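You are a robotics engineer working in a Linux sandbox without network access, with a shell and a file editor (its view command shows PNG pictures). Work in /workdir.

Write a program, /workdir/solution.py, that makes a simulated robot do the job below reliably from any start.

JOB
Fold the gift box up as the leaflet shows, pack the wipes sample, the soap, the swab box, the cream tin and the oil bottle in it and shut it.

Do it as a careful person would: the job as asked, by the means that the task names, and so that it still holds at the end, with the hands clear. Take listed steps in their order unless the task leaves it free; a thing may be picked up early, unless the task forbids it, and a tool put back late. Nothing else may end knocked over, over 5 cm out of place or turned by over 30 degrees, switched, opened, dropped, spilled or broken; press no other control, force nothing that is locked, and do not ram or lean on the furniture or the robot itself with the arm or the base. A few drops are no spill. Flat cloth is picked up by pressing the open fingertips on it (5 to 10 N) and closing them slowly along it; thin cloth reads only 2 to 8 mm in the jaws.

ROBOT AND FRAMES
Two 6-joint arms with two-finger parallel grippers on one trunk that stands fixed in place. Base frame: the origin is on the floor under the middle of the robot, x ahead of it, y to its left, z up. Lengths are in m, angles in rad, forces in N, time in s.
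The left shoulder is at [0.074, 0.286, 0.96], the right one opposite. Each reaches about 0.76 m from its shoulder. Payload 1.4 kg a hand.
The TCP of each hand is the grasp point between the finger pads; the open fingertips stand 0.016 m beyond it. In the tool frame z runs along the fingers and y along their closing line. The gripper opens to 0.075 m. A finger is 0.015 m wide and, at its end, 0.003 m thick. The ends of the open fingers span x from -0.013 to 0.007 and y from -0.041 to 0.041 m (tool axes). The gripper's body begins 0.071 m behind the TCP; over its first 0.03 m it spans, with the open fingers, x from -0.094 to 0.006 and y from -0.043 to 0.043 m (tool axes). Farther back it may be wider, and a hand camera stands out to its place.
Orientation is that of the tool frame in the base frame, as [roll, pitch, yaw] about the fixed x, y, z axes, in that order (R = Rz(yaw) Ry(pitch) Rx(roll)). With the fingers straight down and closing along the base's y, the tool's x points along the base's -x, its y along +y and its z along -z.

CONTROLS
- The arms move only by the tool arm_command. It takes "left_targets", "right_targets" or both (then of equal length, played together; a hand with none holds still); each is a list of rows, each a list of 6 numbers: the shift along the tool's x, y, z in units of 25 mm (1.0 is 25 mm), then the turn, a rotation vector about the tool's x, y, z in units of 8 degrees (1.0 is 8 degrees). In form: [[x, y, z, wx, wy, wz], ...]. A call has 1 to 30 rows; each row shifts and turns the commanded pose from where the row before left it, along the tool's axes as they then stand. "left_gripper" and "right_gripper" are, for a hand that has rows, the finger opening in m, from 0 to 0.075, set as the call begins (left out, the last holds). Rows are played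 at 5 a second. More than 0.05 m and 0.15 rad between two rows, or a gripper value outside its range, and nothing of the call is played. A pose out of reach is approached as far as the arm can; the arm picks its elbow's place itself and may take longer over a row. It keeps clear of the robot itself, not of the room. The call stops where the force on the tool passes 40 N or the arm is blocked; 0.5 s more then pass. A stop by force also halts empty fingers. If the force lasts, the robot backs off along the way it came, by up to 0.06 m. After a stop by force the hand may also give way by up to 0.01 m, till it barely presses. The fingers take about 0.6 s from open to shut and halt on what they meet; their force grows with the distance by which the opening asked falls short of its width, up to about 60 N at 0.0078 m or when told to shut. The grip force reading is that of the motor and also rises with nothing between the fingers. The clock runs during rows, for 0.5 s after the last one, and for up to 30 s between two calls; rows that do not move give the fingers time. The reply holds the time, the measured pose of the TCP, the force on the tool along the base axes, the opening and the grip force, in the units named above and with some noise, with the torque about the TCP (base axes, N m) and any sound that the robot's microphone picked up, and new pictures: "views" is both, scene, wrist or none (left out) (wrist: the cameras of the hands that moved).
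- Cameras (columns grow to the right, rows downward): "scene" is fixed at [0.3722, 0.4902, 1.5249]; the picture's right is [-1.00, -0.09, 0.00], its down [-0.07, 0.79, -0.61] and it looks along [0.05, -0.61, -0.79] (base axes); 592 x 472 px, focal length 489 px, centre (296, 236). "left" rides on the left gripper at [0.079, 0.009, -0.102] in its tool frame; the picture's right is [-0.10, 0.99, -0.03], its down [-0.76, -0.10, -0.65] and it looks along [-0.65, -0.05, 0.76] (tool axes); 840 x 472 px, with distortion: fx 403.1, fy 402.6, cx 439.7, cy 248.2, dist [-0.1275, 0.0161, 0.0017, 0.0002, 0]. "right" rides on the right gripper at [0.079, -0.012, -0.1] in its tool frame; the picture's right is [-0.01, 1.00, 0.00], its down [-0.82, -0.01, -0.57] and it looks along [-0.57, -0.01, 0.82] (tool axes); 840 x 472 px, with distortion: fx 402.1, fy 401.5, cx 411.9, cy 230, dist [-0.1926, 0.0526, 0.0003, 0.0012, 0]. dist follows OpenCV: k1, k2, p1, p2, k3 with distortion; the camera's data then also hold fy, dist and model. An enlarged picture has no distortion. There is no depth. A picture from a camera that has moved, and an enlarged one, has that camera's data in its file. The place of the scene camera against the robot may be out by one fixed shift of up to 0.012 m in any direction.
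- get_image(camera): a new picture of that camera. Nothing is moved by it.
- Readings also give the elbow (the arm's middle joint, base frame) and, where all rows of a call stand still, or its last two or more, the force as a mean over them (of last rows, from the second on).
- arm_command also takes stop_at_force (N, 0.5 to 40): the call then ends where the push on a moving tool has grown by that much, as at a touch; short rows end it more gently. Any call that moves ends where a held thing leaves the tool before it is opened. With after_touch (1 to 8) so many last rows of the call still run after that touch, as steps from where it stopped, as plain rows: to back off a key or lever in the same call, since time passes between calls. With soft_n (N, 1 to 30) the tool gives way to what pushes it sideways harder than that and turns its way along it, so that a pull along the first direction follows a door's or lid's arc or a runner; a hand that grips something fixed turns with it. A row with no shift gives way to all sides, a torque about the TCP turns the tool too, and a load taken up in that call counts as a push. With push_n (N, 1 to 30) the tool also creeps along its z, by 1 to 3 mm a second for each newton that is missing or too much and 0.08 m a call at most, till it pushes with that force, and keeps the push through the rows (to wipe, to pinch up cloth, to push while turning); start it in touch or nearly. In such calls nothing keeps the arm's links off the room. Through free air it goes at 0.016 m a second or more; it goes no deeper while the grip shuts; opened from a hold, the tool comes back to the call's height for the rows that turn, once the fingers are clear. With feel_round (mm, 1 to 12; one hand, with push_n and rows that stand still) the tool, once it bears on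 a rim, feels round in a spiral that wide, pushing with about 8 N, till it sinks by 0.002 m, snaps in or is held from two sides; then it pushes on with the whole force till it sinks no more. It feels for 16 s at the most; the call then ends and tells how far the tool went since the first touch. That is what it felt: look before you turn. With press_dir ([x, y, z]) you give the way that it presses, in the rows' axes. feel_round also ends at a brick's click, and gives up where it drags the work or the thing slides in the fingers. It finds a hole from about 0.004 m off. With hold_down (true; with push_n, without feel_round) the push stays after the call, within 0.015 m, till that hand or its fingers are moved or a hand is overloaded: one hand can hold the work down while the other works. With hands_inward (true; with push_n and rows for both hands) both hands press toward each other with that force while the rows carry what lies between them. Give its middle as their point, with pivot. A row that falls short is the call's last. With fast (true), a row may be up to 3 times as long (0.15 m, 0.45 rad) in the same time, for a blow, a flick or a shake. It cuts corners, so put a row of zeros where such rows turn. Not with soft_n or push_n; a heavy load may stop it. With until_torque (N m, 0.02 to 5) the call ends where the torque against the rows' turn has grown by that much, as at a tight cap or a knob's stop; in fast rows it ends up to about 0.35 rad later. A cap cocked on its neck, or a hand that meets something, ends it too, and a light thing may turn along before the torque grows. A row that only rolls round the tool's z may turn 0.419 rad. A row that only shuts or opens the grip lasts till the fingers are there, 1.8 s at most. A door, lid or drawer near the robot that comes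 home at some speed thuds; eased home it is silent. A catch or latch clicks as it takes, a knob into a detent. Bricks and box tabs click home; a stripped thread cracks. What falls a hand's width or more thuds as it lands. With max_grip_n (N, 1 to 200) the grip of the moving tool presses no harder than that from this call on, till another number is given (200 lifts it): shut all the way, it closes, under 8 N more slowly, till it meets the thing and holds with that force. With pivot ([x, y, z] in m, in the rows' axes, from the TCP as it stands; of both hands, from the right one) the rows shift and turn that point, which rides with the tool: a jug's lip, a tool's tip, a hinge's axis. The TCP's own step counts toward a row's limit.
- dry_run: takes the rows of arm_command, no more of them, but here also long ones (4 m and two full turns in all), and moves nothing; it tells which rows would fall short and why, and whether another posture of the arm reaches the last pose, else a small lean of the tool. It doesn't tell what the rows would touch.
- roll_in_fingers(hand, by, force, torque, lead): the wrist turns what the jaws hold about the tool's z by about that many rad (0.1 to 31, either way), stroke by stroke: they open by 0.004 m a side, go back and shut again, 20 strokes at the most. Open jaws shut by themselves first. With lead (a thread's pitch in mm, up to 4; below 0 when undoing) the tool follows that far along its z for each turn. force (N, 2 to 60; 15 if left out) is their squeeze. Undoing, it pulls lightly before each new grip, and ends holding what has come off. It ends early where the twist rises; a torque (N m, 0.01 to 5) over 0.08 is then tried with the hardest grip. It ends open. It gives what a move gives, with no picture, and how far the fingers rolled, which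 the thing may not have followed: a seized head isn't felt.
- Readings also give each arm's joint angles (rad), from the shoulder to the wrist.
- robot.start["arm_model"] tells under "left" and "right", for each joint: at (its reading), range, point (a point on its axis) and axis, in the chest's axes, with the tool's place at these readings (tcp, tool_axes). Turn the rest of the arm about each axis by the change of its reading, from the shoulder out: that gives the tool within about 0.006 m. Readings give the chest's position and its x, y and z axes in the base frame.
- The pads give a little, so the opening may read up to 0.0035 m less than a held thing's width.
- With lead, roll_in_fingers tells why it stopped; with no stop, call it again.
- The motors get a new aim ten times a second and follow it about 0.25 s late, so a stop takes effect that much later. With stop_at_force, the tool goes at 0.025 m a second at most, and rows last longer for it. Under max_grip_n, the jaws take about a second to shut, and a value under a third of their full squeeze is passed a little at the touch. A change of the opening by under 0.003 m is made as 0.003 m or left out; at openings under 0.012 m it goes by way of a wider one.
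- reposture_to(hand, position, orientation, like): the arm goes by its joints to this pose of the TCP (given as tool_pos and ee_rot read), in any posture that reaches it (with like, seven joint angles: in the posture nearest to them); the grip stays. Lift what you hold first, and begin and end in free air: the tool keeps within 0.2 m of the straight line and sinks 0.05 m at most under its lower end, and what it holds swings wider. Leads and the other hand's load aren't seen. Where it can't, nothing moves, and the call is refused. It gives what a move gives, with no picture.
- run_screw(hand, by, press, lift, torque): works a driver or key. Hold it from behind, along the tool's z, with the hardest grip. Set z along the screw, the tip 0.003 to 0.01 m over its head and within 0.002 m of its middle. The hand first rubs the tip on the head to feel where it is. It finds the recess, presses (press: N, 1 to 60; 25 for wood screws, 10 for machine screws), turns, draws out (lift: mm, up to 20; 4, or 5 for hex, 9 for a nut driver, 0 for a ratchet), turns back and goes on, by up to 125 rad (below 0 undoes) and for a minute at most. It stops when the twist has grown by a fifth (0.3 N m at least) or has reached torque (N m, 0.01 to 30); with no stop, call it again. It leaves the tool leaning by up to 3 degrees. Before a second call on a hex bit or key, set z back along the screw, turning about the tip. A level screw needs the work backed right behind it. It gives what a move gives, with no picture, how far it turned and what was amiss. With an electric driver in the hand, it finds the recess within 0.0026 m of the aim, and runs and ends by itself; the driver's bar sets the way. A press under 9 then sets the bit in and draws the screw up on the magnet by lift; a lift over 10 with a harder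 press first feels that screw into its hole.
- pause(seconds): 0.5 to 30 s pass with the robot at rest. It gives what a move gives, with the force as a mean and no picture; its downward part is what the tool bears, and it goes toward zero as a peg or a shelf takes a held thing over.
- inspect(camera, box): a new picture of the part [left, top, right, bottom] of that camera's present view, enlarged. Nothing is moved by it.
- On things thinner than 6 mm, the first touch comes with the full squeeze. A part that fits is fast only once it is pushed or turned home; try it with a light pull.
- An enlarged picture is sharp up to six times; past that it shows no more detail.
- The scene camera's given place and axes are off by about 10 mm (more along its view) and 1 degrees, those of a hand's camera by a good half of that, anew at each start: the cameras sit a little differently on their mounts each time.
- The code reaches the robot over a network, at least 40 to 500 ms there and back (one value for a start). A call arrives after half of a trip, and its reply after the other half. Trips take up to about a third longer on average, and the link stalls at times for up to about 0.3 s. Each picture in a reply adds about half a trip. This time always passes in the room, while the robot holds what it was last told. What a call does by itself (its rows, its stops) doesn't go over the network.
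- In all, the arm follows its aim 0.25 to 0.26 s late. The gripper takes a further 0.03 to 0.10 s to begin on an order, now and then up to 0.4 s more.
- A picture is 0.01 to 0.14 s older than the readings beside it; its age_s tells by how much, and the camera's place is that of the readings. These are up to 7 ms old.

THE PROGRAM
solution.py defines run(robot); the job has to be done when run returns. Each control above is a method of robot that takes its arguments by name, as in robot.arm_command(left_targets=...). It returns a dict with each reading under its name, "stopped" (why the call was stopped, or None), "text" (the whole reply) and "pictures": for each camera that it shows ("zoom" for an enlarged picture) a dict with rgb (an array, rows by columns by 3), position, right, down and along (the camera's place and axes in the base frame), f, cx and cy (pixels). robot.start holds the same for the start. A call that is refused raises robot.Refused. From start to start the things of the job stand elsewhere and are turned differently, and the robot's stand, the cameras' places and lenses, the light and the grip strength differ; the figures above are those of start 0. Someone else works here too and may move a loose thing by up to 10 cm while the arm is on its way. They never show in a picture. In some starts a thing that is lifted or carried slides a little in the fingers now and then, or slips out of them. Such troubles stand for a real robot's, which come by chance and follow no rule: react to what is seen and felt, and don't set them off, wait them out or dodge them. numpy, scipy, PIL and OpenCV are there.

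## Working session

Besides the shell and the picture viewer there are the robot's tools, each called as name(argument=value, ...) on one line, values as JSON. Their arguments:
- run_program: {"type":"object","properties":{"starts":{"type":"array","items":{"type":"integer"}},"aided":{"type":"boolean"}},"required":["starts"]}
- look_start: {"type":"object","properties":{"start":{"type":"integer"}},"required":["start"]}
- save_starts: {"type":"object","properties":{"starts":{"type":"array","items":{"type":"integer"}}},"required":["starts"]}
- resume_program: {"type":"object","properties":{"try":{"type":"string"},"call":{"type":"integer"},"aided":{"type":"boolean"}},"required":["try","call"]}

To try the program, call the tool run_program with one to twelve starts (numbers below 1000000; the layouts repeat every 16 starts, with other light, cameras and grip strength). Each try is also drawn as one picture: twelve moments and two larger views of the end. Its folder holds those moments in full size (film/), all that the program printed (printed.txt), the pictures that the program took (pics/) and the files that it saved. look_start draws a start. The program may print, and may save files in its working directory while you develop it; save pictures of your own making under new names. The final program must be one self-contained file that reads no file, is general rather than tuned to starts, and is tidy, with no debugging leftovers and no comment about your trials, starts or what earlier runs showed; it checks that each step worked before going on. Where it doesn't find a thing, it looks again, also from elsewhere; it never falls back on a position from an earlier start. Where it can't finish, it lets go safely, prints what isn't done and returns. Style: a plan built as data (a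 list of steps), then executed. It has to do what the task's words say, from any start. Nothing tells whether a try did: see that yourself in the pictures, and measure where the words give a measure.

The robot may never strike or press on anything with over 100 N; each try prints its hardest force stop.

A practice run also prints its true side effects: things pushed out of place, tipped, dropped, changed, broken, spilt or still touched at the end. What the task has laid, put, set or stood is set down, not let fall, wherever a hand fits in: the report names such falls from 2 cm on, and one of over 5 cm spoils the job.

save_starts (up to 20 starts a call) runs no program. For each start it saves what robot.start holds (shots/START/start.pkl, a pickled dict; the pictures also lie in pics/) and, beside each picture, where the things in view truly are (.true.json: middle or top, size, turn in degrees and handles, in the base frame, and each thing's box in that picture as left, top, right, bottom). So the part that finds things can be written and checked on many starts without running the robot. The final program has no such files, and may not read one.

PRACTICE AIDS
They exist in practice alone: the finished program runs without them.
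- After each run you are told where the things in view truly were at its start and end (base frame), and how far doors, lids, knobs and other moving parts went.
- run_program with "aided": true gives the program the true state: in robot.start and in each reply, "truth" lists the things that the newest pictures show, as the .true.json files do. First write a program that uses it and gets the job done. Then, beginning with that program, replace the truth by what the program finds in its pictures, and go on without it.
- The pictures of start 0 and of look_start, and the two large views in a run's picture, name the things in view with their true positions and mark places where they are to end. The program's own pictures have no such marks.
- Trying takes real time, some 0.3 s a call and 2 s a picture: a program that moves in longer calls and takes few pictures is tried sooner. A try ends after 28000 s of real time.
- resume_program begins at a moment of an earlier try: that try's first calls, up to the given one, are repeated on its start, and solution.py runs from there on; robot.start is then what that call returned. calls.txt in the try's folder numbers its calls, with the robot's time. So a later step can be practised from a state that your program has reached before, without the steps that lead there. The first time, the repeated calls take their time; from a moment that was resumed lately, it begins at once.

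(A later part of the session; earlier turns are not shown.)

View /tmp/g0.png

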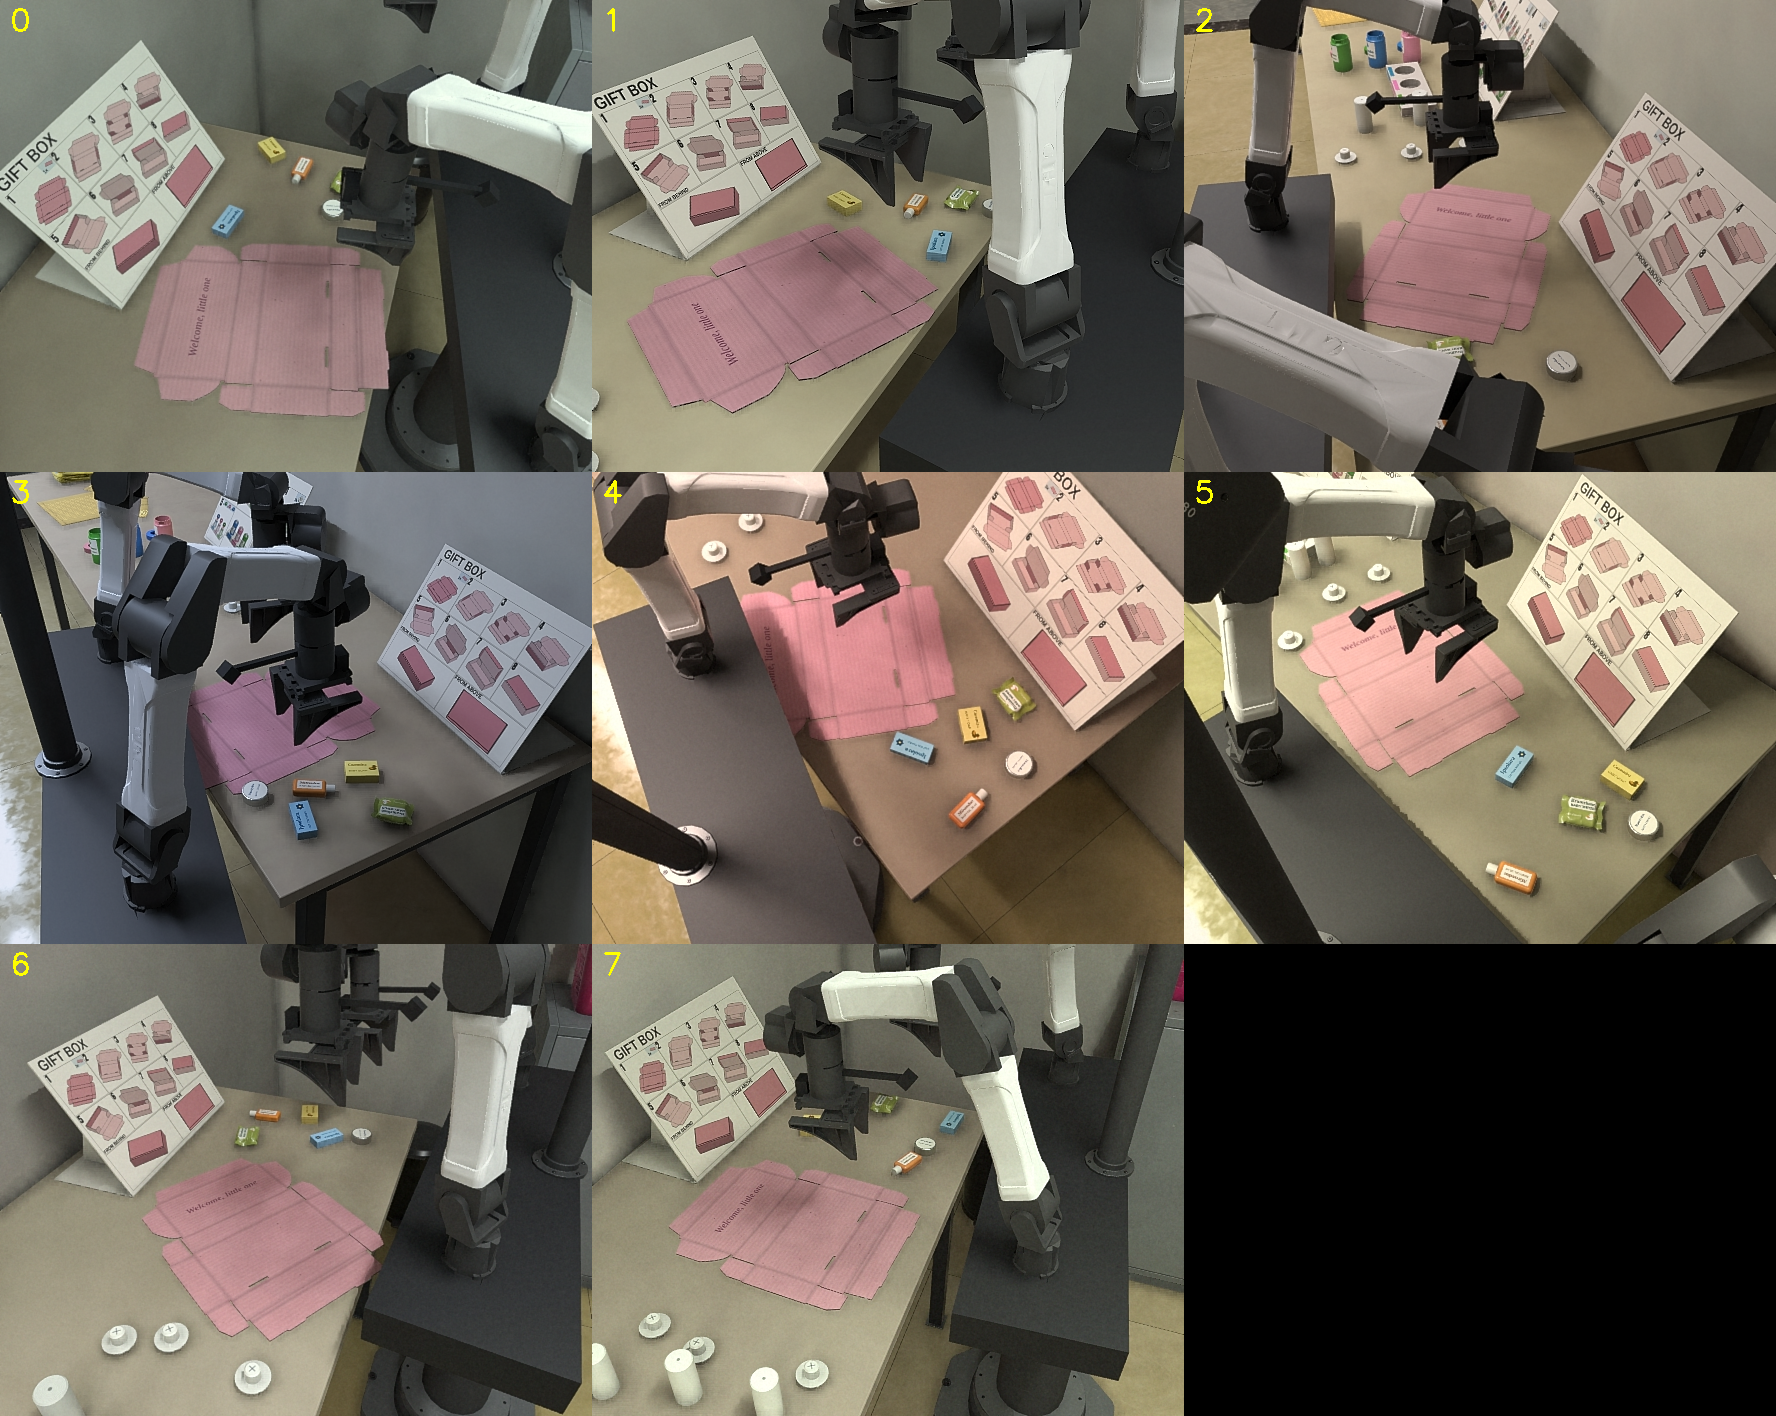

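View /tmp/g1.png

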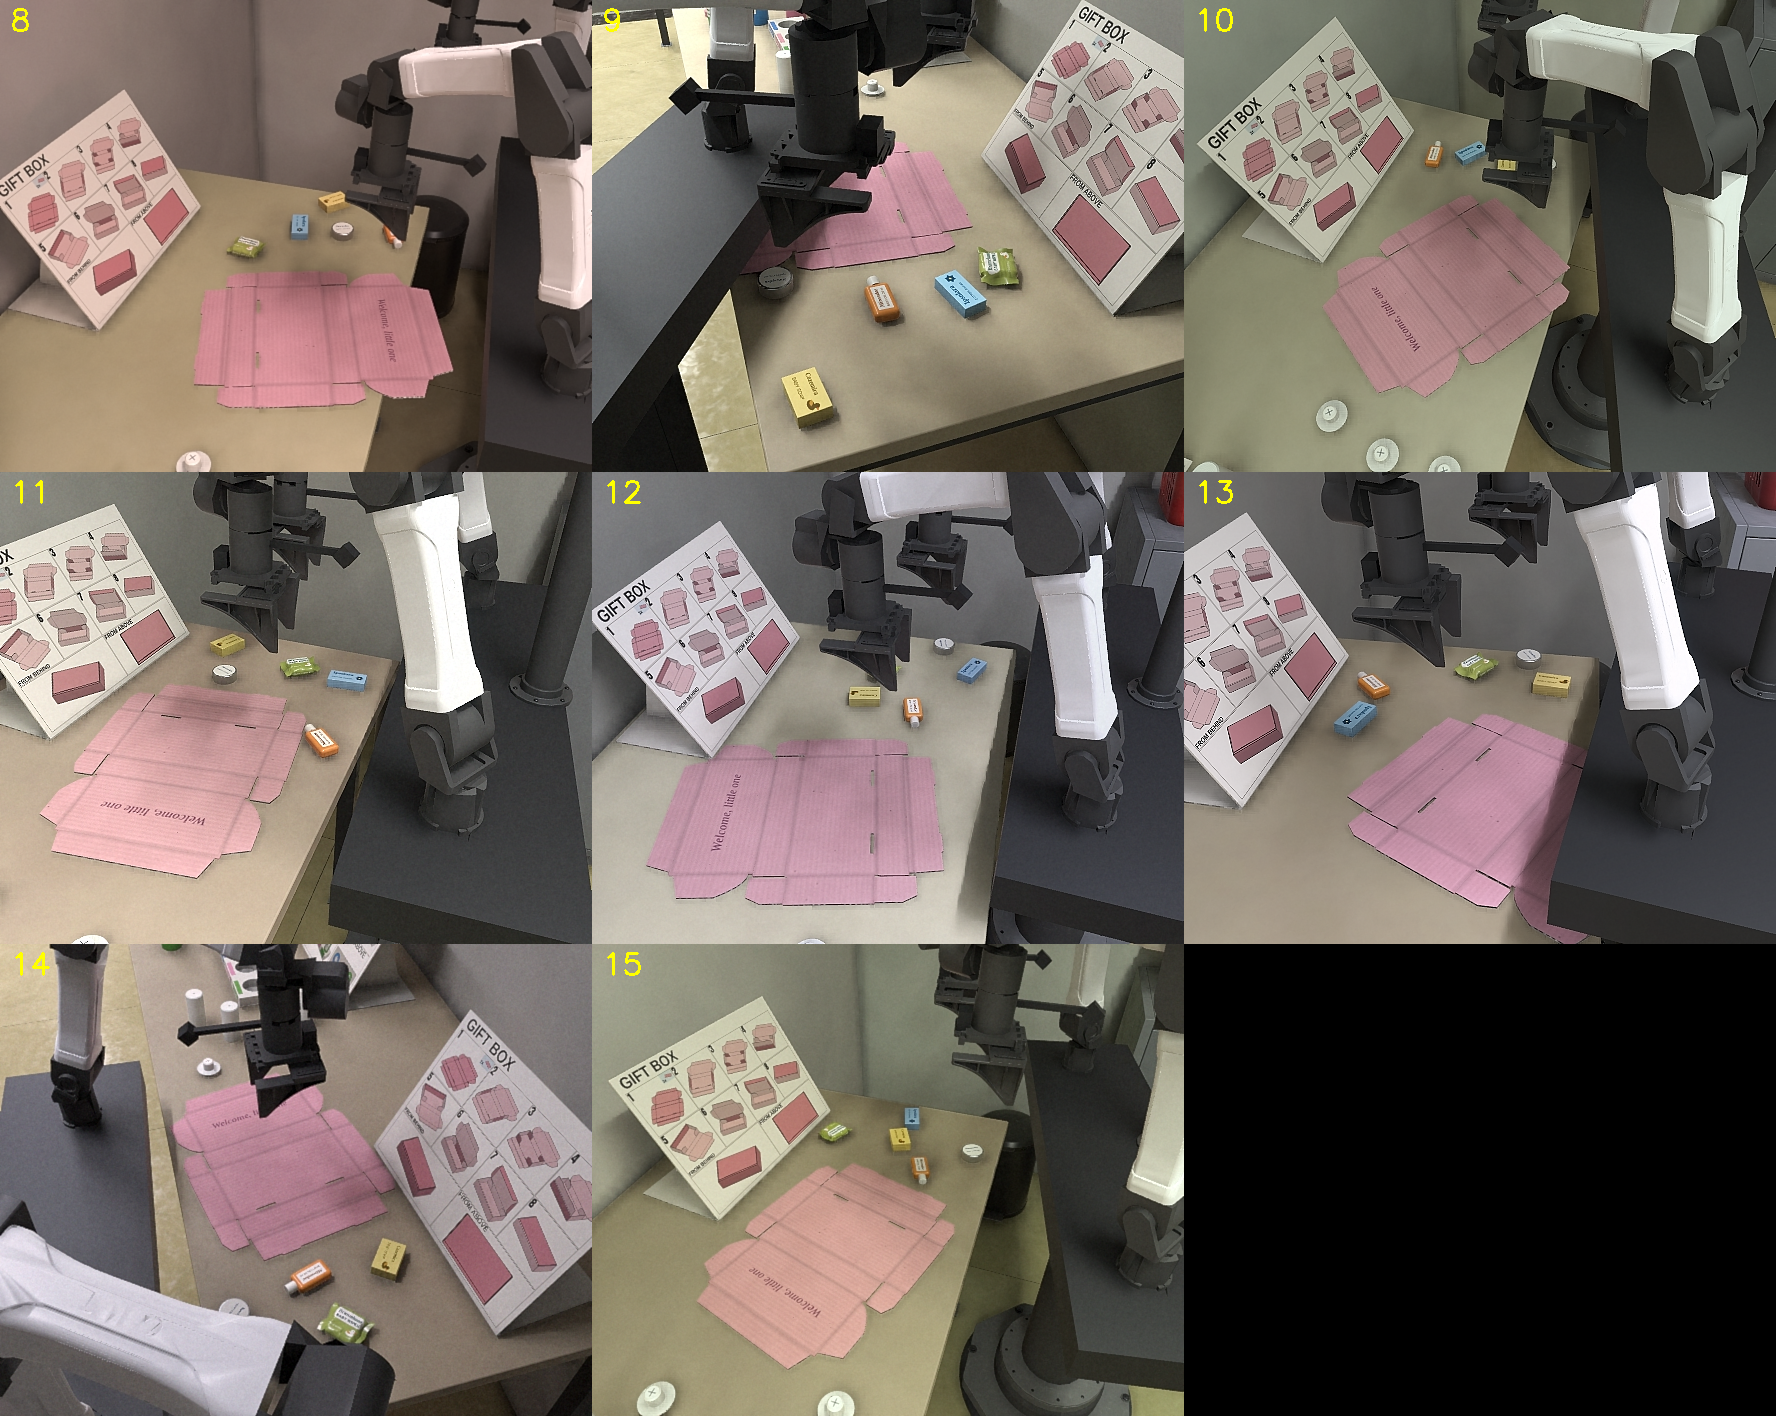

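```bash
cd /workdir && ls
```

```text
pics
shots
start0
```

```bash
cd /workdir && cat > solution.py <<'E'
import os, sys, json
def run(robot):
    print(os.getcwd(), os.listdir('.'))
    print(json.dumps(robot.start.get('truth'))[:600])
    print([k for k in dir(robot) if not k.startswith('_')])
    for box in ([0,30,230,265],[20,90,120,170],[100,50,200,130],[40,125,150,205],[120,95,220,175],[85,125,225,235]):
        r=robot.inspect(camera='scene', box=box)
        print({k:v for k,v in r['pictures']['zoom'].items() if k!='rgb'}, r['pictures']['zoom']['rgb'].shape, r.get('clock'))
    print(r['text'])
    print(r.keys())
    for box in ([20,210,360,430],[200,215,360,340],[30,280,210,420],[150,290,350,400]):
        r=robot.inspect(camera='scene', box=box)
        print([t['name'] for t in r['truth']] if isinstance(r.get('truth'),list) else r.get('truth'))
E
```

```text
(no output)
```

run_program(starts=[1], aided=true)

```text
start 1: the program ran to its end; ended at 4 s after 10 calls; force stops 0; side effects: none; picture: runs/002_start1/film.png
truly, at the start (base frame, m): gift box middle [0.449, 0.17, 0.739], turned -23.0 degrees; wipes sample middle [0.367, -0.203, 0.748], turned -87.0 degrees; gift box inside top [0.45, 0.171, 0.74], turned -23.0 degrees; soap middle [0.557, -0.069, 0.747], turned 163.0 degrees; swab box middle [0.33, -0.033, 0.746], turned -72.0 degrees; cream tin middle [0.298, -0.2, 0.746], turned -76.0 degrees; oil bottle middle [0.434, -0.13, 0.746], turned 99.0 degrees; gift box left front ear middle [0.282, 0.144, 0.739], turned to -0.0 degrees (shut 90.0, open 0.0); gift box left side middle [0.316, 0.226, 0.739], turned to -0.0 degrees (shut 90.0, open 0.0); gift box front wall middle [0.415, 0.09, 0.739], turned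 to -0.1 degrees (shut 90.0, open 0.0); gift box wall top middle [0.405, 0.066, 0.739], turned to 0.0 degrees (shut 90.0, open 0.0); gift box inner wall middle [0.395, 0.043, 0.739], turned to 0.0 degrees (shut 90.0, open 0.0); gift box left back ear middle [0.35, 0.305, 0.739], turned to 0.0 degrees (shut 90.0, open 0.0); gift box back wall middle [0.483, 0.25, 0.739], turned to -0.0 degrees (shut 90.0, open 0.0); gift box left lid wing middle [0.393, 0.379, 0.739], turned to 0.0 degrees (shut 90.0, open 0.0); gift box right front ear middle [0.547, 0.031, 0.739], turned to -0.0 degrees (shut 90.0, open 0.0)
truly, at the end (base frame, m): gift box middle [0.449, 0.17, 0.739], turned -23.0 degrees; wipes sample middle [0.367, -0.203, 0.748], turned -87.0 degrees; gift box inside top [0.45, 0.171, 0.74], turned -23.0 degrees; soap middle [0.557, -0.069, 0.747], turned 163.0 degrees; swab box middle [0.33, -0.033, 0.746], turned -72.0 degrees; cream tin middle [0.298, -0.2, 0.746], turned -76.0 degrees; oil bottle middle [0.434, -0.13, 0.746], turned 99.0 degrees; gift box left front ear middle [0.282, 0.144, 0.739], turned to -0.0 degrees (shut 90.0, open 0.0); gift box left side middle [0.316, 0.226, 0.739], turned to -0.0 degrees (shut 90.0, open 0.0); gift box front wall middle [0.415, 0.09, 0.739], turned to -0.1 degrees (shut 90.0, open 0.0); gift box wall top middle [0.405, 0.066, 0.739], turned to 0.0 degrees (shut 90.0, open 0.0); gift box inner wall middle [0.395, 0.043, 0.739], turned to 0.0 degrees (shut 90.0, open 0.0); gift box left back ear middle [0.35, 0.305, 0.739], turned to 0.0 degrees (shut 90.0, open 0.0); gift box back wall middle [0.483, 0.25, 0.739], turned to -0.0 degrees (shut 90.0, open 0.0); gift box left lid wing middle [0.393, 0.379, 0.739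], turned to 0.0 degrees (shut 90.0, open 0.0); gift box right front ear middle [0.547, 0.031, 0.739], turned to -0.0 degrees (shut 90.0, open 0.0)
truly, parts that move: gift box left front ear turns from 90 (shut) to 0 (open) degrees: -0 at the start, -0 to -0 on the way, -0 at the end; gift box left side turns from 90 (shut) to 0 (open) degrees: -0 at the start, -0 to -0 on the way, -0 at the end; gift box front wall turns from 90 (shut) to 0 (open) degrees: -0.1 at the start, -0.1 to -0.1 on the way, -0.1 at the end; gift box wall top turns from 90 (shut) to 0 (open) degrees: 0 at the start, 0 to 0 on the way, 0 at the end; gift box inner wall turns from 90 (shut) to 0 (open) degrees: 0 at the start, 0 to 0 on the way, 0 at the end; gift box left back ear turns from 90 (shut) to 0 (open) degrees: 0 at the start, 0 to 0 on the way, 0 at the end; gift box back wall turns from 90 (shut) to 0 (open) degrees: -0 at the start, -0 to -0 on the way, -0 at the end; gift box left lid wing turns from 90 (shut) to 0 (open) degrees: 0 at the start, 0 to 0 on the way, 0 at the end
 3436.1, 'cx': 1629.4, 'cy': 861.4, 'age_s': 0.1} (472, 592, 3) None
{'position': array([-0.0231,  0.7301,  1.3193]), 'right': array([-0.851 , -0.5252,  0.    ]), 'down': array([-0.2904,  0.4705, -0.8332]), 'along': array([ 0.4376, -0.7091, -0.5529]), 'f': 3436.1, 'cx': 1157.4, 'cy': 1097.4, 'age_s': 0.097} (472, 592, 3) None
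{'position': array([-0.0231,  0.7301,  1.3193]), 'right': array([-0.851 , -0.5252,  0.    ]), 'down': array([-0.2904,  0.4705, -0.8332]), 'along': array([ 0.4376, -0.7091, -0.5529]), 'f': 3134.4, 'cx': 1377.7, 'cy': 618.1, 'age_s': 0.074} (472, 592, 3) None
{'position': array([-0.0231,  0.7301,  1.3193]), 'right': array([-0.851 , -0.5252,  0.    ]), 'down': array([-0.2904,  0.4705, -0.8332]), 'along': array([ 0.4376, -0.7091, -0.5529]), 'f': 3436.1, 'cx': 1039.4, 'cy': 831.9, 'age_s': 0.084} (472, 592, 3) None
{'position': array([-0.0231,  0.7301,  1.3193]), 'right': array([-0.851 , -0.5252,  0.    ]), 'down': array([-0.2904,  0.4705, -0.8332]), 'along': array([ 0.4376, -0.7091, -0.5529]), 'f': 2462.7, 'cx': 892.2, 'cy': 472.8, 'age_s': 0.075} (472, 592, 3) None
4.23 times; it has an f, cx and cy of its own
dict_keys(['stopped', 'text', '4.23 times; it has an f, cx and cy of its own', 'truth', 'pictures'])
['gift box', 'wipes sample', 'gift box inside', 'soap', 'swab box', 'cream tin', 'oil bottle', 'gift box left front ear', 'gift box left side', 'gift box front wall', 'gift box wall top', 'gift box inner wall', 'gift box left back ear', 'gift box back wall', 'gift box left lid wing', 'gift box right front ear']
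['gift box', 'wipes sample', 'gift box inside', 'soap', 'swab box', 'cream tin', 'oil bottle', 'gift box left front ear', 'gift box left side', 'gift box front wall', 'gift box wall top', 'gift box inner wall', 'gift box left back ear', 'gift box back wall', 'gift box left lid wing', 'gift box right front ear']
['gift box', 'wipes sample', 'gift box inside', 'soap', 'swab box', 'cream tin', 'oil bottle', 'gift box left front ear', 'gift box left side', 'gift box front wall', 'gift box wall top', 'gift box inner wall', 'gift box left back ear', 'gift box back wall', 'gift box left lid wing', 'gift box right front ear']
['gift box', 'wipes sample', 'gift box inside', 'soap', 'swab box', 'cream tin', 'oil bottle', 'gift box left front ear', 'gift box left side', 'gift box front wall', 'gift box wall top', 'gift box inner wall', 'gift box left back ear', 'gift box back wall', 'gift box left lid wing', 'gift box right front ear']
```

```bash
cd /workdir/runs/002_start1 && ls . pics film && head -c 1500 printed.txt; cat calls.txt; python3 - <<'E'
import cv2,glob,numpy as np
f=sorted(glob.glob('pics/*zoom*.png'))
print(f)
ims=[cv2.imread(x) for x in f]
cv2.imwrite('/tmp/a.png',np.vstack([np.hstack(ims[0:3]),np.hstack(ims[3:6])]))
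cv2.imwrite('/tmp/b.png',np.vstack([np.hstack(ims[6:8]),np.hstack(ims[8:10])]))
E
```

```text
.:
calls.txt
film
film.png
pics
printed.txt
solution.py

film:
00_0s.png
01_0s.png
02_0s.png
03_0s.png
04_0s.png
05_0s.png
06_4s.png
07_4s.png
08_4s.png
09_4s.png
10_4s.png
11_4s.png

pics:
000_left.json
000_left.png
000_right.json
000_right.png
000_scene.json
000_scene.png
001_zoom.json
001_zoom.png
002_zoom.json
002_zoom.png
003_zoom.json
003_zoom.png
004_zoom.json
004_zoom.png
005_zoom.json
005_zoom.png
006_zoom.json
006_zoom.png
007_zoom.json
007_zoom.png
008_zoom.json
008_zoom.png
009_zoom.json
009_zoom.png
010_zoom.json
010_zoom.png
/workdir/runs/002_start1 ['.link', 'solution.py', 'printed.txt', 'pics']
[{"name": "gift box", "centre": [0.449, 0.17, 0.739], "size": [0.243, 0.128, 0.003], "yaw": -23.0, "tilt": 0, "foot_top_z": [0.737, 0.74]}, {"name": "wipes sample", "centre": [0.367, -0.203, 0.748], "size": [0.072, 0.052, 0.022], "yaw": -87.0, "tilt": 0, "foot_top_z": [0.737, 0.759]}, {"name": "gift box inside", "top": [0.45, 0.171, 0.74], "size": [0.216, 0.091], "yaw": -23.0}, {"name": "soap", "centre": [0.557, -0.069, 0.747], "size": [0.06, 0.04, 0.02], "yaw": 163.0, "tilt": 0, "foot_top_z": [0.737, 0.757]}, {"name": "swab box", "centre": [0.33, -0.033, 0.746], "size": [0.07, 0.034, 0.018], 
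['Refused', 'start']
{'position': array([-0.0231,  0.7301,  1.3193]), 'right': array([-0.851 , -0.5252,  0.    ]), 'down': array([-0.2904,  0.4705, -0.8332]), 'along': array([ 0.4376, -0.7091, -0.5529]), 'f': 1169.7, 'cx': 594.5, 'cy': 413.8, 'age_s': 0.083} (472, 592, 3) None
{'position': array([-0.0231,  0.7301,  1.3193]), 'right': array([-0.851 , -0.5252,  0.    ]), 'down': array([-0.2904,  0.4705, -0.8332]), 'along': array([ 0.4376, -0.7091, -0.5529]), 'f': 3436.1, 'cx': 1629.4, 'cy': 861.4, 'age_s': 0.1} (472, 592, 3) None
{'position': array([-0.0231,  0.7301,  1.3193]), 'right': array([-0.851 , -0.5252,  0.    ]), 'down': array([-0.2904,  0.4705, -0.8332]), 'along': array([ 0.4376, -0.7091, -0.5529]), 'f': 3436.1, 'cx': 1157.4, 'cy': 1097.4, 'age_s': 0.097} (472, 592, 3) None
{'position': array([-0.0231,  0.71 0.2 s inspect
2 0.6 s inspect
3 1.1 s inspect
4 1.5 s inspect
5 1.9 s inspect
6 2.3 s inspect
7 2.7 s inspect
8 3.1 s inspect
9 3.5 s inspect
10 3.9 s inspect
['pics/001_zoom.png', 'pics/002_zoom.png', 'pics/003_zoom.png', 'pics/004_zoom.png', 'pics/005_zoom.png', 'pics/006_zoom.png', 'pics/007_zoom.png', 'pics/008_zoom.png', 'pics/009_zoom.png', 'pics/010_zoom.png']
```

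View /tmp/a.png

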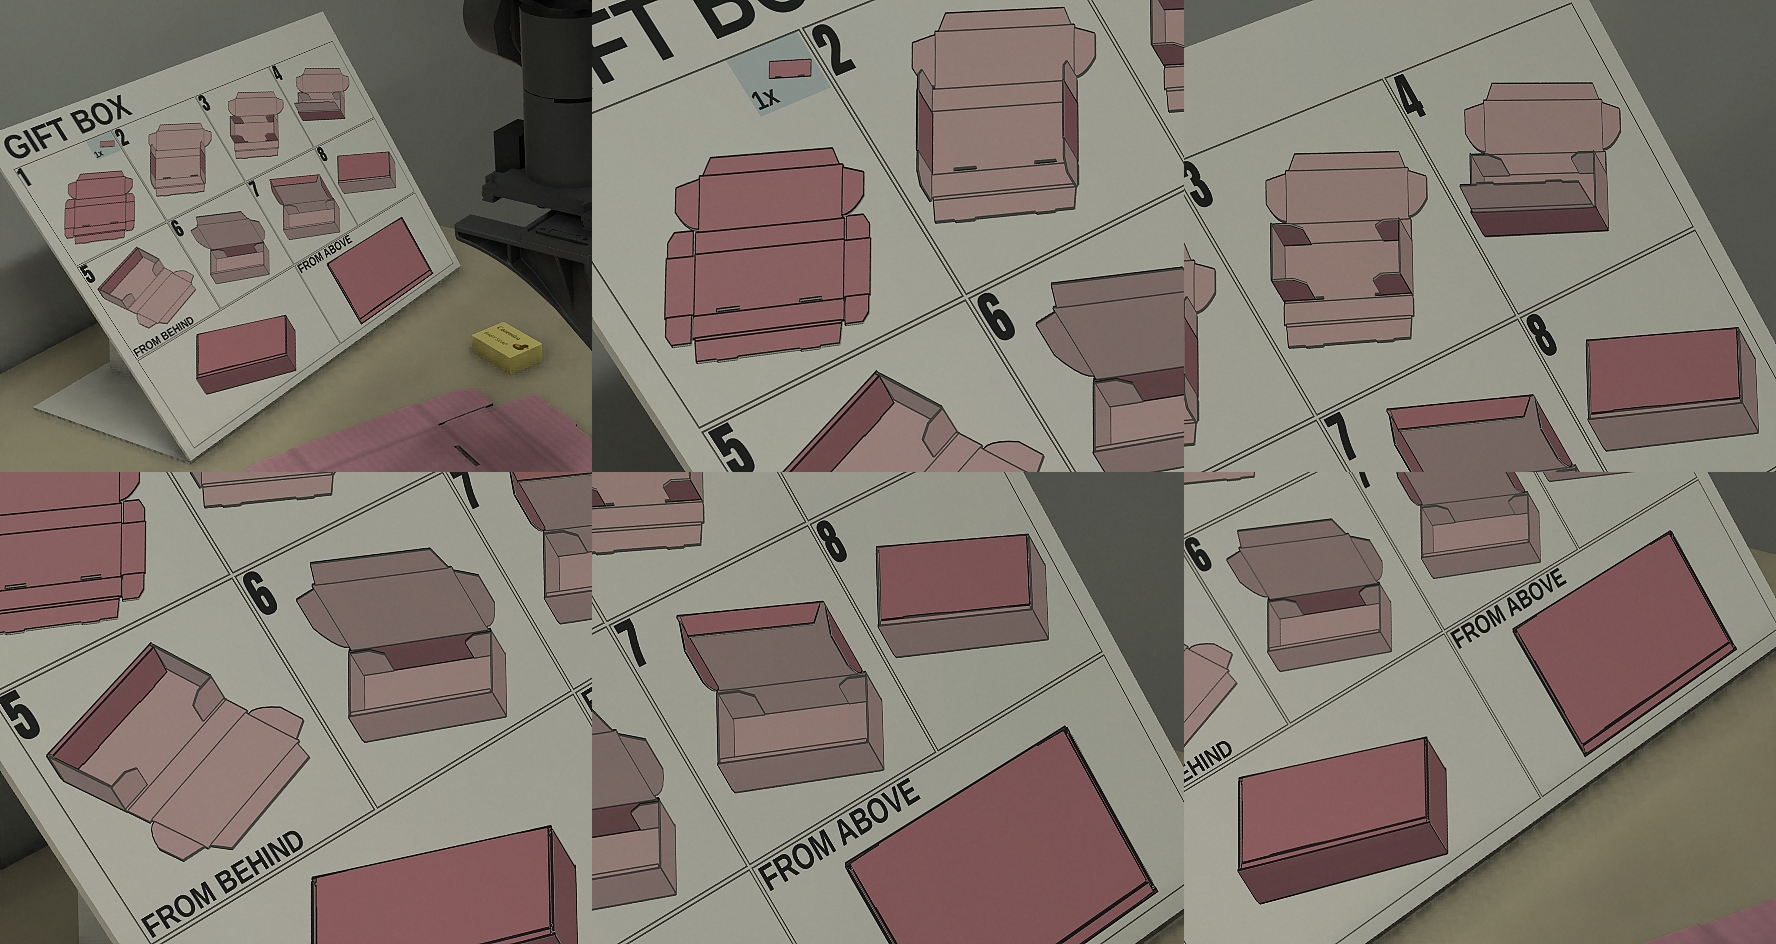

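View /tmp/b.png

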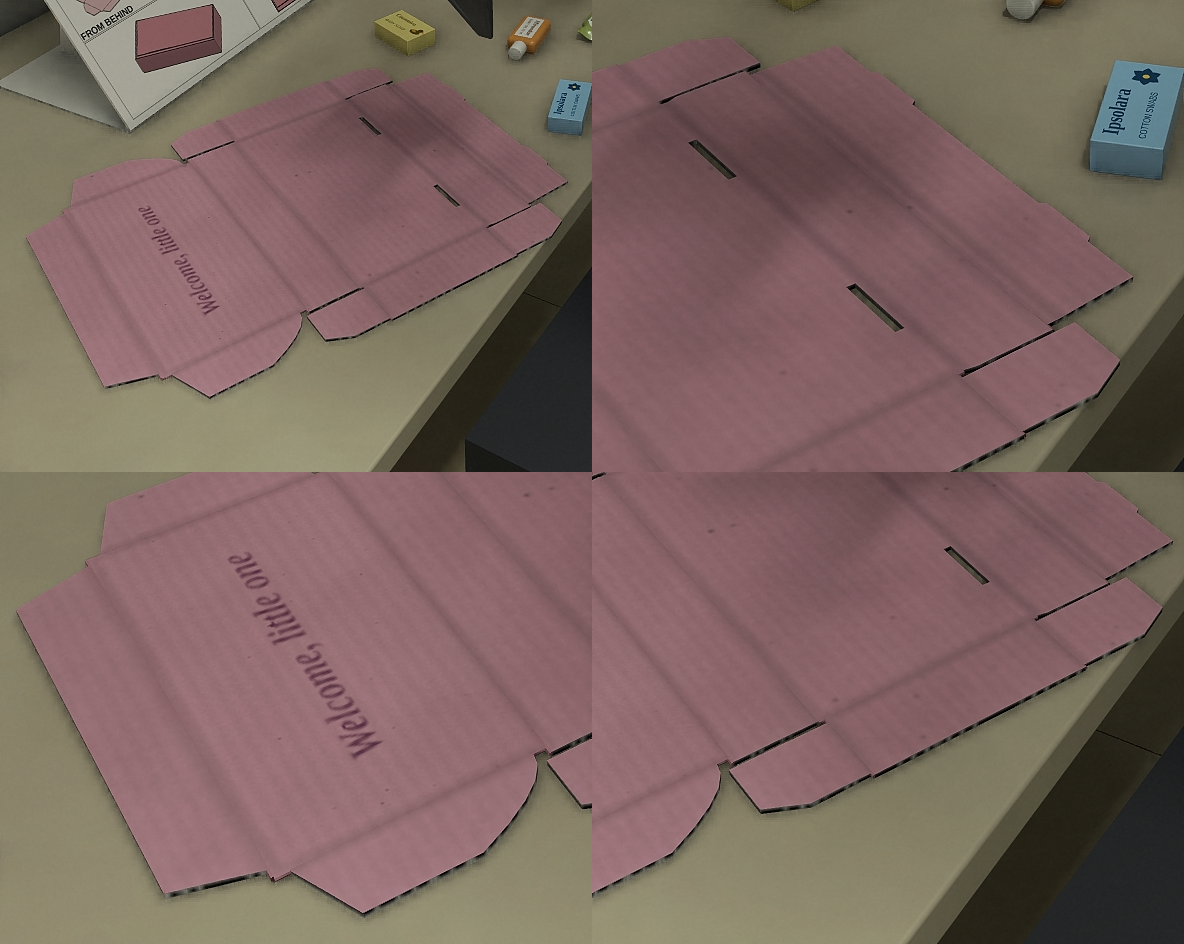

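```bash
cd /workdir && mkdir -p dev && python3 - <<'E'
import pickle, json, numpy as np, collections
from scipy.optimize import least_squares
obs=[]
keys={}
init=[]
ax={}
for s in range(16):
    seen={}
    for c in ['scene','left','right']:
        for x in json.load(open(f'shots/{s}/pics/000_{c}.true.json'))['things']:
            seen[x['name']]=x
    b=seen['gift box']; init.append([b['centre'][0],b['centre'][1],np.radians(b['yaw'])])
    for n,x in seen.items():
        if not n.startswith('gift box'): continue
        for f in ('centre','pivot','handles','top'):
            if f in x:
                p=np.array(x[f]).reshape(-1)[:3]
                obs.append((s,keys.setdefault((n,f),len(keys)),p, p[2]-b['centre'][2]))
        if 'axis' in x:
            a=np.radians(b['yaw']); R=np.array([[np.cos(a),np.sin(a)],[-np.sin(a),np.cos(a)]])
            ax[n]=(np.round(R@x['axis'][:2],1),x['shut_open'])
init=np.array(init)
def res(v):
    P=v[:48].reshape(16,3); K=v[48:].reshape(-1,2); r=[]
    for s,k,p,_ in obs:
        c,sn=np.cos(P[s,2]),np.sin(P[s,2])
        r+= [P[s,0]+c*K[k,0]-sn*K[k,1]-p[0],P[s,1]+sn*K[k,0]+c*K[k,1]-p[1]]
    r+=list(K[0]*100)+list((P[:,2]-init[:,2])*0.05)
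    return np.array(r)
o=least_squares(res,np.r_[init.ravel(),np.zeros(2*len(keys))])
K=o.x[48:].reshape(-1,2)
for (n,f),k in sorted(keys.items()):
    z=[q[3] for q in obs if q[1]==k]
    print(n,f,np.round(K[k]*1000,1),len(z),round(np.mean(z)*1000,1), ax.get(n) if f=='pivot' else '')
for s in range(4):
    d=pickle.load(open(f'shots/{s}/start.pkl','rb'))
    from scipy.spatial.transform import Rotation as Ro
    for h in ('left','right'):
        R=Ro.from_euler('xyz',d[h+'_ee_rot']).as_matrix(); p=d['pictures'][h]
        print(s,h,np.round(R.T@(p['position']-d[h+'_tool_pos']),4),np.round(R.T@p['right'],3),np.round(R.T@p['along'],3),p['f'],p['cx'],p['cy'],p['dist'],d['chest position'])
E
python3 -c "import mujoco" ; which gcc g++ cc; python3 -c "import matplotlib"; python3 --version
```

```text
gift box centre [-0. -0.] 16 0.0 
gift box back wall centre [ 0.1 86.7] 16 0.0 
gift box back wall pivot [ 0.  64.1] 16 0.0 (array([1., 0.]), [90.0, 0.0])
gift box front wall centre [  0.  -86.8] 15 0.0 
gift box front wall pivot [  0.1 -64. ] 15 0.1 (array([-1., -0.]), [90.0, 0.0])
gift box inner wall centre [ 1.000e-01 -1.379e+02] 14 0.0 
gift box inner wall handles [   0.2 -152.2] 14 0.0 
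gift box inner wall pivot [-1.000e-01 -1.159e+02] 14 0.0 (array([-1., -0.]), [90.0, 0.0])
gift box inside top [0.  1.8] 16 1.6 
gift box left back ear centre [-143.9   86.1] 11 0.0 
gift box left back ear handles [-134.8  105.1] 11 0.0 
gift box left back ear pivot [-144.7   60.6] 11 0.0 (array([1., 0.]), [90.0, 0.0])
gift box left front ear centre [-143.8  -89.3] 12 0.1 
gift box left front ear handles [-134.5 -111.5] 12 0.1 
gift box left front ear pivot [-144.7  -60.7] 12 0.0 (array([-1., -0.]), [90.0, 0.0])
gift box left lid wing centre [-133.5  171.1] 4 0.0 
gift box left lid wing handles [-146.2  181.2] 4 0.0 
gift box left lid wing pivot [-117.   168.2] 4 0.0 (array([-0.,  1.]), [90.0, 0.0])
gift box left side centre [-144.1   -0. ] 15 0.0 
gift box left side pivot [-1.215e+02 -1.000e-01] 15 0.0 (array([-0.,  1.]), [90.0, 0.0])
gift box lid centre [ -0.2 168.2] 7 0.0 
gift box lid pivot [ -0.2 109.2] 7 0.0 (array([1., 0.]), [90.0, 0.0])
gift box lid flap centre [2.000e-01 2.449e+02] 1 0.0 
gift box lid flap handles [ -0.5 255.7] 1 0.0 
gift box lid flap pivot [-2.000e-01  2.272e+02] 1 0.0 (array([1., 0.]), [90.0, 0.0])
gift box right back ear centre [144.   86.1] 7 0.0 
gift box right back ear handles [139.7 105.2] 7 0.0 
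gift box right back ear pivot [144.8  60.7] 7 0.0 (array([1., 0.]), [90.0, 0.0])
gift box right front ear centre [144.2 -89.3] 11 0.1 
gift box right front ear handles [ 139.8 -111.5] 11 0.1 
gift box right front ear pivot [144.9 -60.8] 11 0.0 (array([-1., -0.]), [90.0, 0.0])
gift box right lid wing centre [133.7 170.7] 2 0.0 
gift box right lid wing handles [145.8 181.6] 2 0.0 
gift box right lid wing pivot [117.  168.5] 2 0.0 (array([ 0., -1.]), [90.0, 0.0])
gift box right side centre [1.442e+02 1.000e-01] 13 0.0 
gift box right side pivot [1.215e+02 1.000e-01] 13 0.0 (array([ 0., -1.]), [90.0, 0.0])
gift box wall top centre [   0.  -112.6] 15 0.0 
gift box wall top pivot [   0.2 -109.1] 15 0.0 (array([-1., -0.]), [90.0, 0.0])
0 left [ 0.0781  0.0087 -0.1016] [-0.103  0.994 -0.028] [-0.648 -0.046  0.761] 403.1 439.7 248.2 [-0.1275  0.0161  0.0017  0.0002  0.    ] [0.0001, 0.0001, 0.96]
0 right [ 0.08   -0.0117 -0.0998] [-0.011  1.     0.   ] [-0.573 -0.006  0.819] 402.1 411.9 230.0 [-0.1926  0.0526  0.0003  0.0012  0.    ] [0.0001, 0.0001, 0.96]
1 left [ 0.0831  0.0025 -0.1017] [-0.163  0.987  0.003] [-0.586 -0.099  0.804] 432.1 418.6 247.6 [-0.1245  0.0326  0.0003 -0.0004  0.    ] [0.0, 0.0001, 0.9602]
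1 right [ 0.0831 -0.0132 -0.1044] [ 0.002  0.999 -0.039] [-0.54   0.034  0.841] 379.0 434.7 247.3 [-1.544e-01  6.080e-02  1.000e-04 -1.200e-03  0.000e+00] [0.0, 0.0001, 0.9602]
2 left [ 0.0865  0.0117 -0.1021] [-0.172  0.985  0.002] [-0.548 -0.097  0.831] 375.0 411.2 229.1 [-0.1327  0.0217  0.001   0.0009  0.    ] [0.0, -0.0, 0.9599]
2 right [ 0.0816 -0.0048 -0.0997] [ 0.122  0.992 -0.04 ] [-0.639  0.109  0.761] 336.7 409.8 243.8 [-0.1582  0.0575 -0.     -0.      0.    ] [0.0, -0.0, 0.9599]
3 left [ 0.0861  0.0125 -0.1015] [-0.083  0.993  0.085] [-0.595 -0.118  0.795] 426.1 422.4 233.9 [-0.1707  0.0399  0.0002  0.0008  0.    ] [0.0, 0.0001, 0.9599]
3 right [ 0.0784 -0.011  -0.101 ] [ 0.079  0.996 -0.046] [-0.613  0.085  0.786] 380.1 423.5 235.9 [-0.1217  0.0438  0.0003 -0.0004  0.    ] [0.0, 0.0001, 0.9599]
Python 3.13.15which: no gcc in (/usr/local/sbin:/usr/local/bin:/usr/sbin:/usr/bin:/sbin:/bin)
which: no g++ in (/usr/local/sbin:/usr/local/bin:/usr/sbin:/usr/bin:/sbin:/bin)
which: no cc in (/usr/local/sbin:/usr/local/bin:/usr/sbin:/usr/bin:/sbin:/bin)
Traceback (most recent call last):
  File "<string>", line 1, in <module>
    import matplotlib
ModuleNotFoundError: No module named 'matplotlib'
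```

```bash
cd /workdir && python3 -c "import mujoco; print(mujoco.__version__)"; python3 -c "
import importlib.metadata as m
print(sorted((d.metadata['Name'],d.version) for d in m.distributions()))"
```

```text
3.10.0
[('PyOpenGL', '3.1.10'), ('absl-py', '2.2.2'), ('etils', '1.12.0'), ('fsspec', '2024.12.0'), ('glfw', '2.10.0'), ('importlib_resources', '6.4.4'), ('mujoco', '3.10.0'), ('numpy', '2.3.5'), ('opencv-python-headless', '4.12.0.88'), ('pillow', '12.3.0'), ('scipy', '1.16.1'), ('typing_extensions', '4.15.0'), ('zipp', '3.21.0')]
```

```bash
cd /workdir && cat > dev/base.py <<'E'
import numpy as np, cv2, pickle
from scipy.spatial.transform import Rotation as Rot, Slerp
np.set_printoptions(precision=4, suppress=True, linewidth=160)
HANDS=('left','right')
def pose(p=(0,0,0),R=None):
    T=np.eye(4); T[:3,3]=p
    if R is not None: T[:3,:3]=R
    return T
def rv(v): return cv2.Rodrigues(np.asarray(v,float))[0]
def rx(d): return rv([np.radians(d),0,0])
def ry(d): return rv([0,np.radians(d),0])
def rz(d): return rv([0,0,np.radians(d)])
def logR(R): return Rot.from_matrix(R).as_rotvec()
def inv(T): return pose(-T[:3,:3].T@T[:3,3],T[:3,:3].T)
def app(T,p): return np.asarray(p,float)@T[:3,:3].T+T[:3,3]
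DOWN=np.diag([-1.,1,-1])
def read_pose(r,h): return pose(r[h+'_tool_pos'],Rot.from_euler('xyz',r[h+'_ee_rot']).as_matrix())
def blend(A,B,t): return pose(A[:3,3]*(1-t)+B[:3,3]*t, A[:3,:3]@rv(logR(A[:3,:3].T@B[:3,:3])*t))
class Kin:
    def __init__(s,start,h):
        m=start['arm_model'][h]; idx=[0,1,3,4,5,6]; s.idx=idx
        c=np.array(start['chest position'])
        s.at=np.array(m['at'])[idx]; s.rng=np.array(m['range'])[idx]
        s.pt=np.array(m['point'])[idx]+c; s.ax=np.array(m['axis'])[idx]; s.ax/=np.linalg.norm(s.ax,axis=1)[:,None]
        s.T0=pose(np.array(m['tcp'])+c,Rot.from_matrix(np.array(m['tool_axes']).T).as_matrix())
    def chain(s,q):
        T=np.eye(4); P=[];A=[]
        for p,a,d in zip(s.pt,s.ax,np.asarray(q)-s.at):
            P.append(app(T,p));A.append(T[:3,:3]@a)
            R=rv(a*d); T=T@pose(p-R@p,R)
        return T@s.T0,np.array(P),np.array(A)
    def fk(s,q): return s.chain(q)[0]
    def jac(s,q):
        T,P,A=s.chain(q); return T,np.vstack([np.cross(A,T[:3,3]-P).T,A.T])
    def ik(s,G,q=None):
        q=np.array(s.at if q is None else q,float)
        for i in range(60):
            T,J=s.jac(q); e=np.r_[G[:3,3]-T[:3,3],0.2*logR(G[:3,:3]@T[:3,:3].T)]; J[3:]*=0.2
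            if np.linalg.norm(e)<2e-4: break
            d=J.T@np.linalg.solve(J@J.T+1e-4*np.eye(6),e)
            q=np.clip(q+d*min(1,0.4/np.abs(d).max()),s.rng[:,0],s.rng[:,1])
        return q,np.linalg.norm(e)
class Cam:
    def __init__(s,p):
        R=np.array([p['right'],p['down'],p['along']]).T
        s.T=pose(p['position'],Rot.from_matrix(R).as_matrix())
        s.K=np.array([[p['f'],0,p['cx']],[0,p.get('fy',p['f']),p['cy']],[0,0,1.]])
        s.dist=np.array(p.get('dist',np.zeros(5)),float); s.rgb=p.get('rgb')
    def proj(s,P,T=None):
        c=app(inv(s.T if T is None else T),P); x=c[...,0]/c[...,2];y=c[...,1]/c[...,2]
        k1,k2,p1,p2,k3=s.dist; r2=np.minimum(x*x+y*y,4); g=1+k1*r2+k2*r2**2+k3*r2**3
        u=x*g+2*p1*x*y+p2*(r2+2*x*x); v=y*g+p1*(r2+2*y*y)+2*p2*x*y
        return np.stack([u*s.K[0,0]+s.K[0,2],v*s.K[1,1]+s.K[1,2]],-1)
    def rays(s,uv):
        n=cv2.undistortPointsIter(np.asarray(uv,float).reshape(-1,1,2),s.K,s.dist,None,None,(3,30,1e-9)).reshape(-1,2)
        return np.c_[n,np.ones(len(n))]@s.T[:3,:3].T
    def on_plane(s,uv,z):
        d=s.rays(uv); return s.T[:3,3]+d*((z-s.T[2,3])/d[:,2])[:,None]
class Bot:
    def __init__(s,robot,cmd=None):
        s.robot=robot; s.r=robot.start; s.log=[]
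        s.cmd=cmd or {h:read_pose(s.r,h) for h in HANDS}
        s.truth={}; s.note(robot.start,'start',{})
    def note(s,r,name,kw):
        for t in r.get('truth') or []: s.truth[t['name']]=t
        if 'left_tool_pos' in r: s.r=r
        with open('log.pkl','ab') as f: pickle.dump(dict(name=name,kw=kw,r=dict(r),cmd={h:s.cmd[h].copy() for h in HANDS}),f)
    def call(s,name,**kw):
        r=getattr(s.robot,name)(**kw); s.note(r,name,kw); return r
    def meas(s,h): return read_pose(s.r,h)
    def move(s,left=None,right=None,speed=0.04,turn=0.12,grip=None,hold=0,**kw):
        goal={h:g for h,g in zip(HANDS,(left,right)) if g is not None}
        for h in (grip or {}): goal.setdefault(h,s.cmd[h])
        n=max(1,max(int(np.ceil(max(np.linalg.norm(g[:3,3]-s.cmd[h][:3,3])/speed,np.linalg.norm(logR(s.cmd[h][:3,:3].T@g[:3,:3]))/turn))) for h,g in goal.items()))
        return s.play({h:[blend(s.cmd[h],g,(i+1)/n) for i in range(n)]+[g]*hold for h,g in goal.items()},grip,**kw)
    def play(s,paths,grip=None,**kw):
        n=len(next(iter(paths.values())))
        views=kw.pop('views',None)
        for a in range(0,n,30):
            args=dict(kw)
            for h,P in paths.items():
                rows=[]
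                for T in P[a:a+30]:
                    D=inv(s.cmd[h])@T; s.cmd[h]=T
                    rows.append([float(x) for x in np.r_[D[:3,3]/0.025,np.degrees(logR(D[:3,:3]))/8]])
                args[h+'_targets']=rows
                if grip and h in grip and a==0: args[h+'_gripper']=float(grip[h])
            if views and a+30>=n: args['views']=views
            r=s.call('arm_command',**args)
            if r['stopped']: print('STOPPED',r['stopped']); break
        return r
    def err(s,h):
        M=s.meas(h);C=s.cmd[h]
        return f"t={s.r['clock']} {h} pos {np.round(M[:3,3]*1000,1)} err {np.round((M[:3,3]-C[:3,3])*1000,1)} rot {np.round(np.degrees(logR(M[:3,:3]@C[:3,:3].T)),1)} F {s.r[h+'_ft_force']} op {s.r[h+'_opening']}"
def load(run):
    import glob
    out=[]
    with open(glob.glob(f'/workdir/runs/{run}*/log.pkl')[0],'rb') as f:
        while True:
            try: out.append(pickle.load(f))
            except EOFError: return out
E
cat > solution.py <<'E'
import sys; sys.path.insert(0,'/workdir/dev')
from base import *
def run(robot):
    b=Bot(robot)
    out=open('out.txt','w')
    def P(*a): print(*a,file=out,flush=True)
    r=b.move(left=pose([0.2,0.45,1.0],DOWN),hold=2); P(r['text']); P(b.err('left'))
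    for box in ([125,225,400,430],[130,235,250,330],[130,320,250,415],[220,235,340,330],[210,325,330,420],[285,235,405,330],[285,325,405,420]):
        b.call('inspect',camera='scene',box=box)
    for p,R in (([0.33,0.07,0.95],DOWN),([0.42,0.07,1.0],ry(25)@DOWN),([0.45,0.1,1.0],rz(-45)@ry(20)@DOWN),([0.45,0.2,0.95],rz(-90)@DOWN),([0.35,0.1,0.85],rz(-45)@DOWN),([0.35,0.2,0.80],rz(-90)@ry(-30)@DOWN),([0.35,0.1,0.80],DOWN)):
        b.move(left=pose(p,R),hold=3,views='wrist'); P(b.err('left'))
        c=Cam(robot.start['pictures']['scene']); u=c.proj(b.meas('left')[:3,3]+[0,0,0.03])
        b.call('inspect',camera='scene',box=[int(u[0]-62),int(u[1]-50),int(u[0]+62),int(u[1]+50)])
    for d in ([.002,0,0],)*4+([-.002,0,0],)*6+([0,.002,0],)*5+([0,-.002,0],)*6+([0,0,.002],)*5+([0,0,-.002],)*6:
        b.move(left=pose(d)@b.cmd['left'],hold=1); P(d,b.err('left'))
    b.move(grip={'left':0},hold=4,views='wrist'); P(b.err('left'))
    for i in range(14):
        b.move(left=pose([0.40,0.1,0.775-0.004*i],DOWN),hold=2); P(b.err('left'))
    b.call('get_image',camera='left')
    u=c.proj(b.meas('left')[:3,3]+[0,0,0.03])
    b.call('inspect',camera='scene',box=[int(u[0]-62),int(u[1]-50),int(u[0]+62),int(u[1]+50)])
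    b.move(left=pose([0.33,0.1,0.87],DOWN),right=pose([0.33,-0.08,0.85],rz(90)@ry(-55)@DOWN),grip={'left':0.03})
    for R in (DOWN,rz(-45)@DOWN,rz(-90)@DOWN):
        b.move(left=pose([0.33,0.1,0.87],R),hold=3); P(b.err('left'),b.err('right'))
        b.call('get_image',camera='right')
        b.call('inspect',camera='right',box=[200,100,640,400])
E
```

```text
(no output)
```

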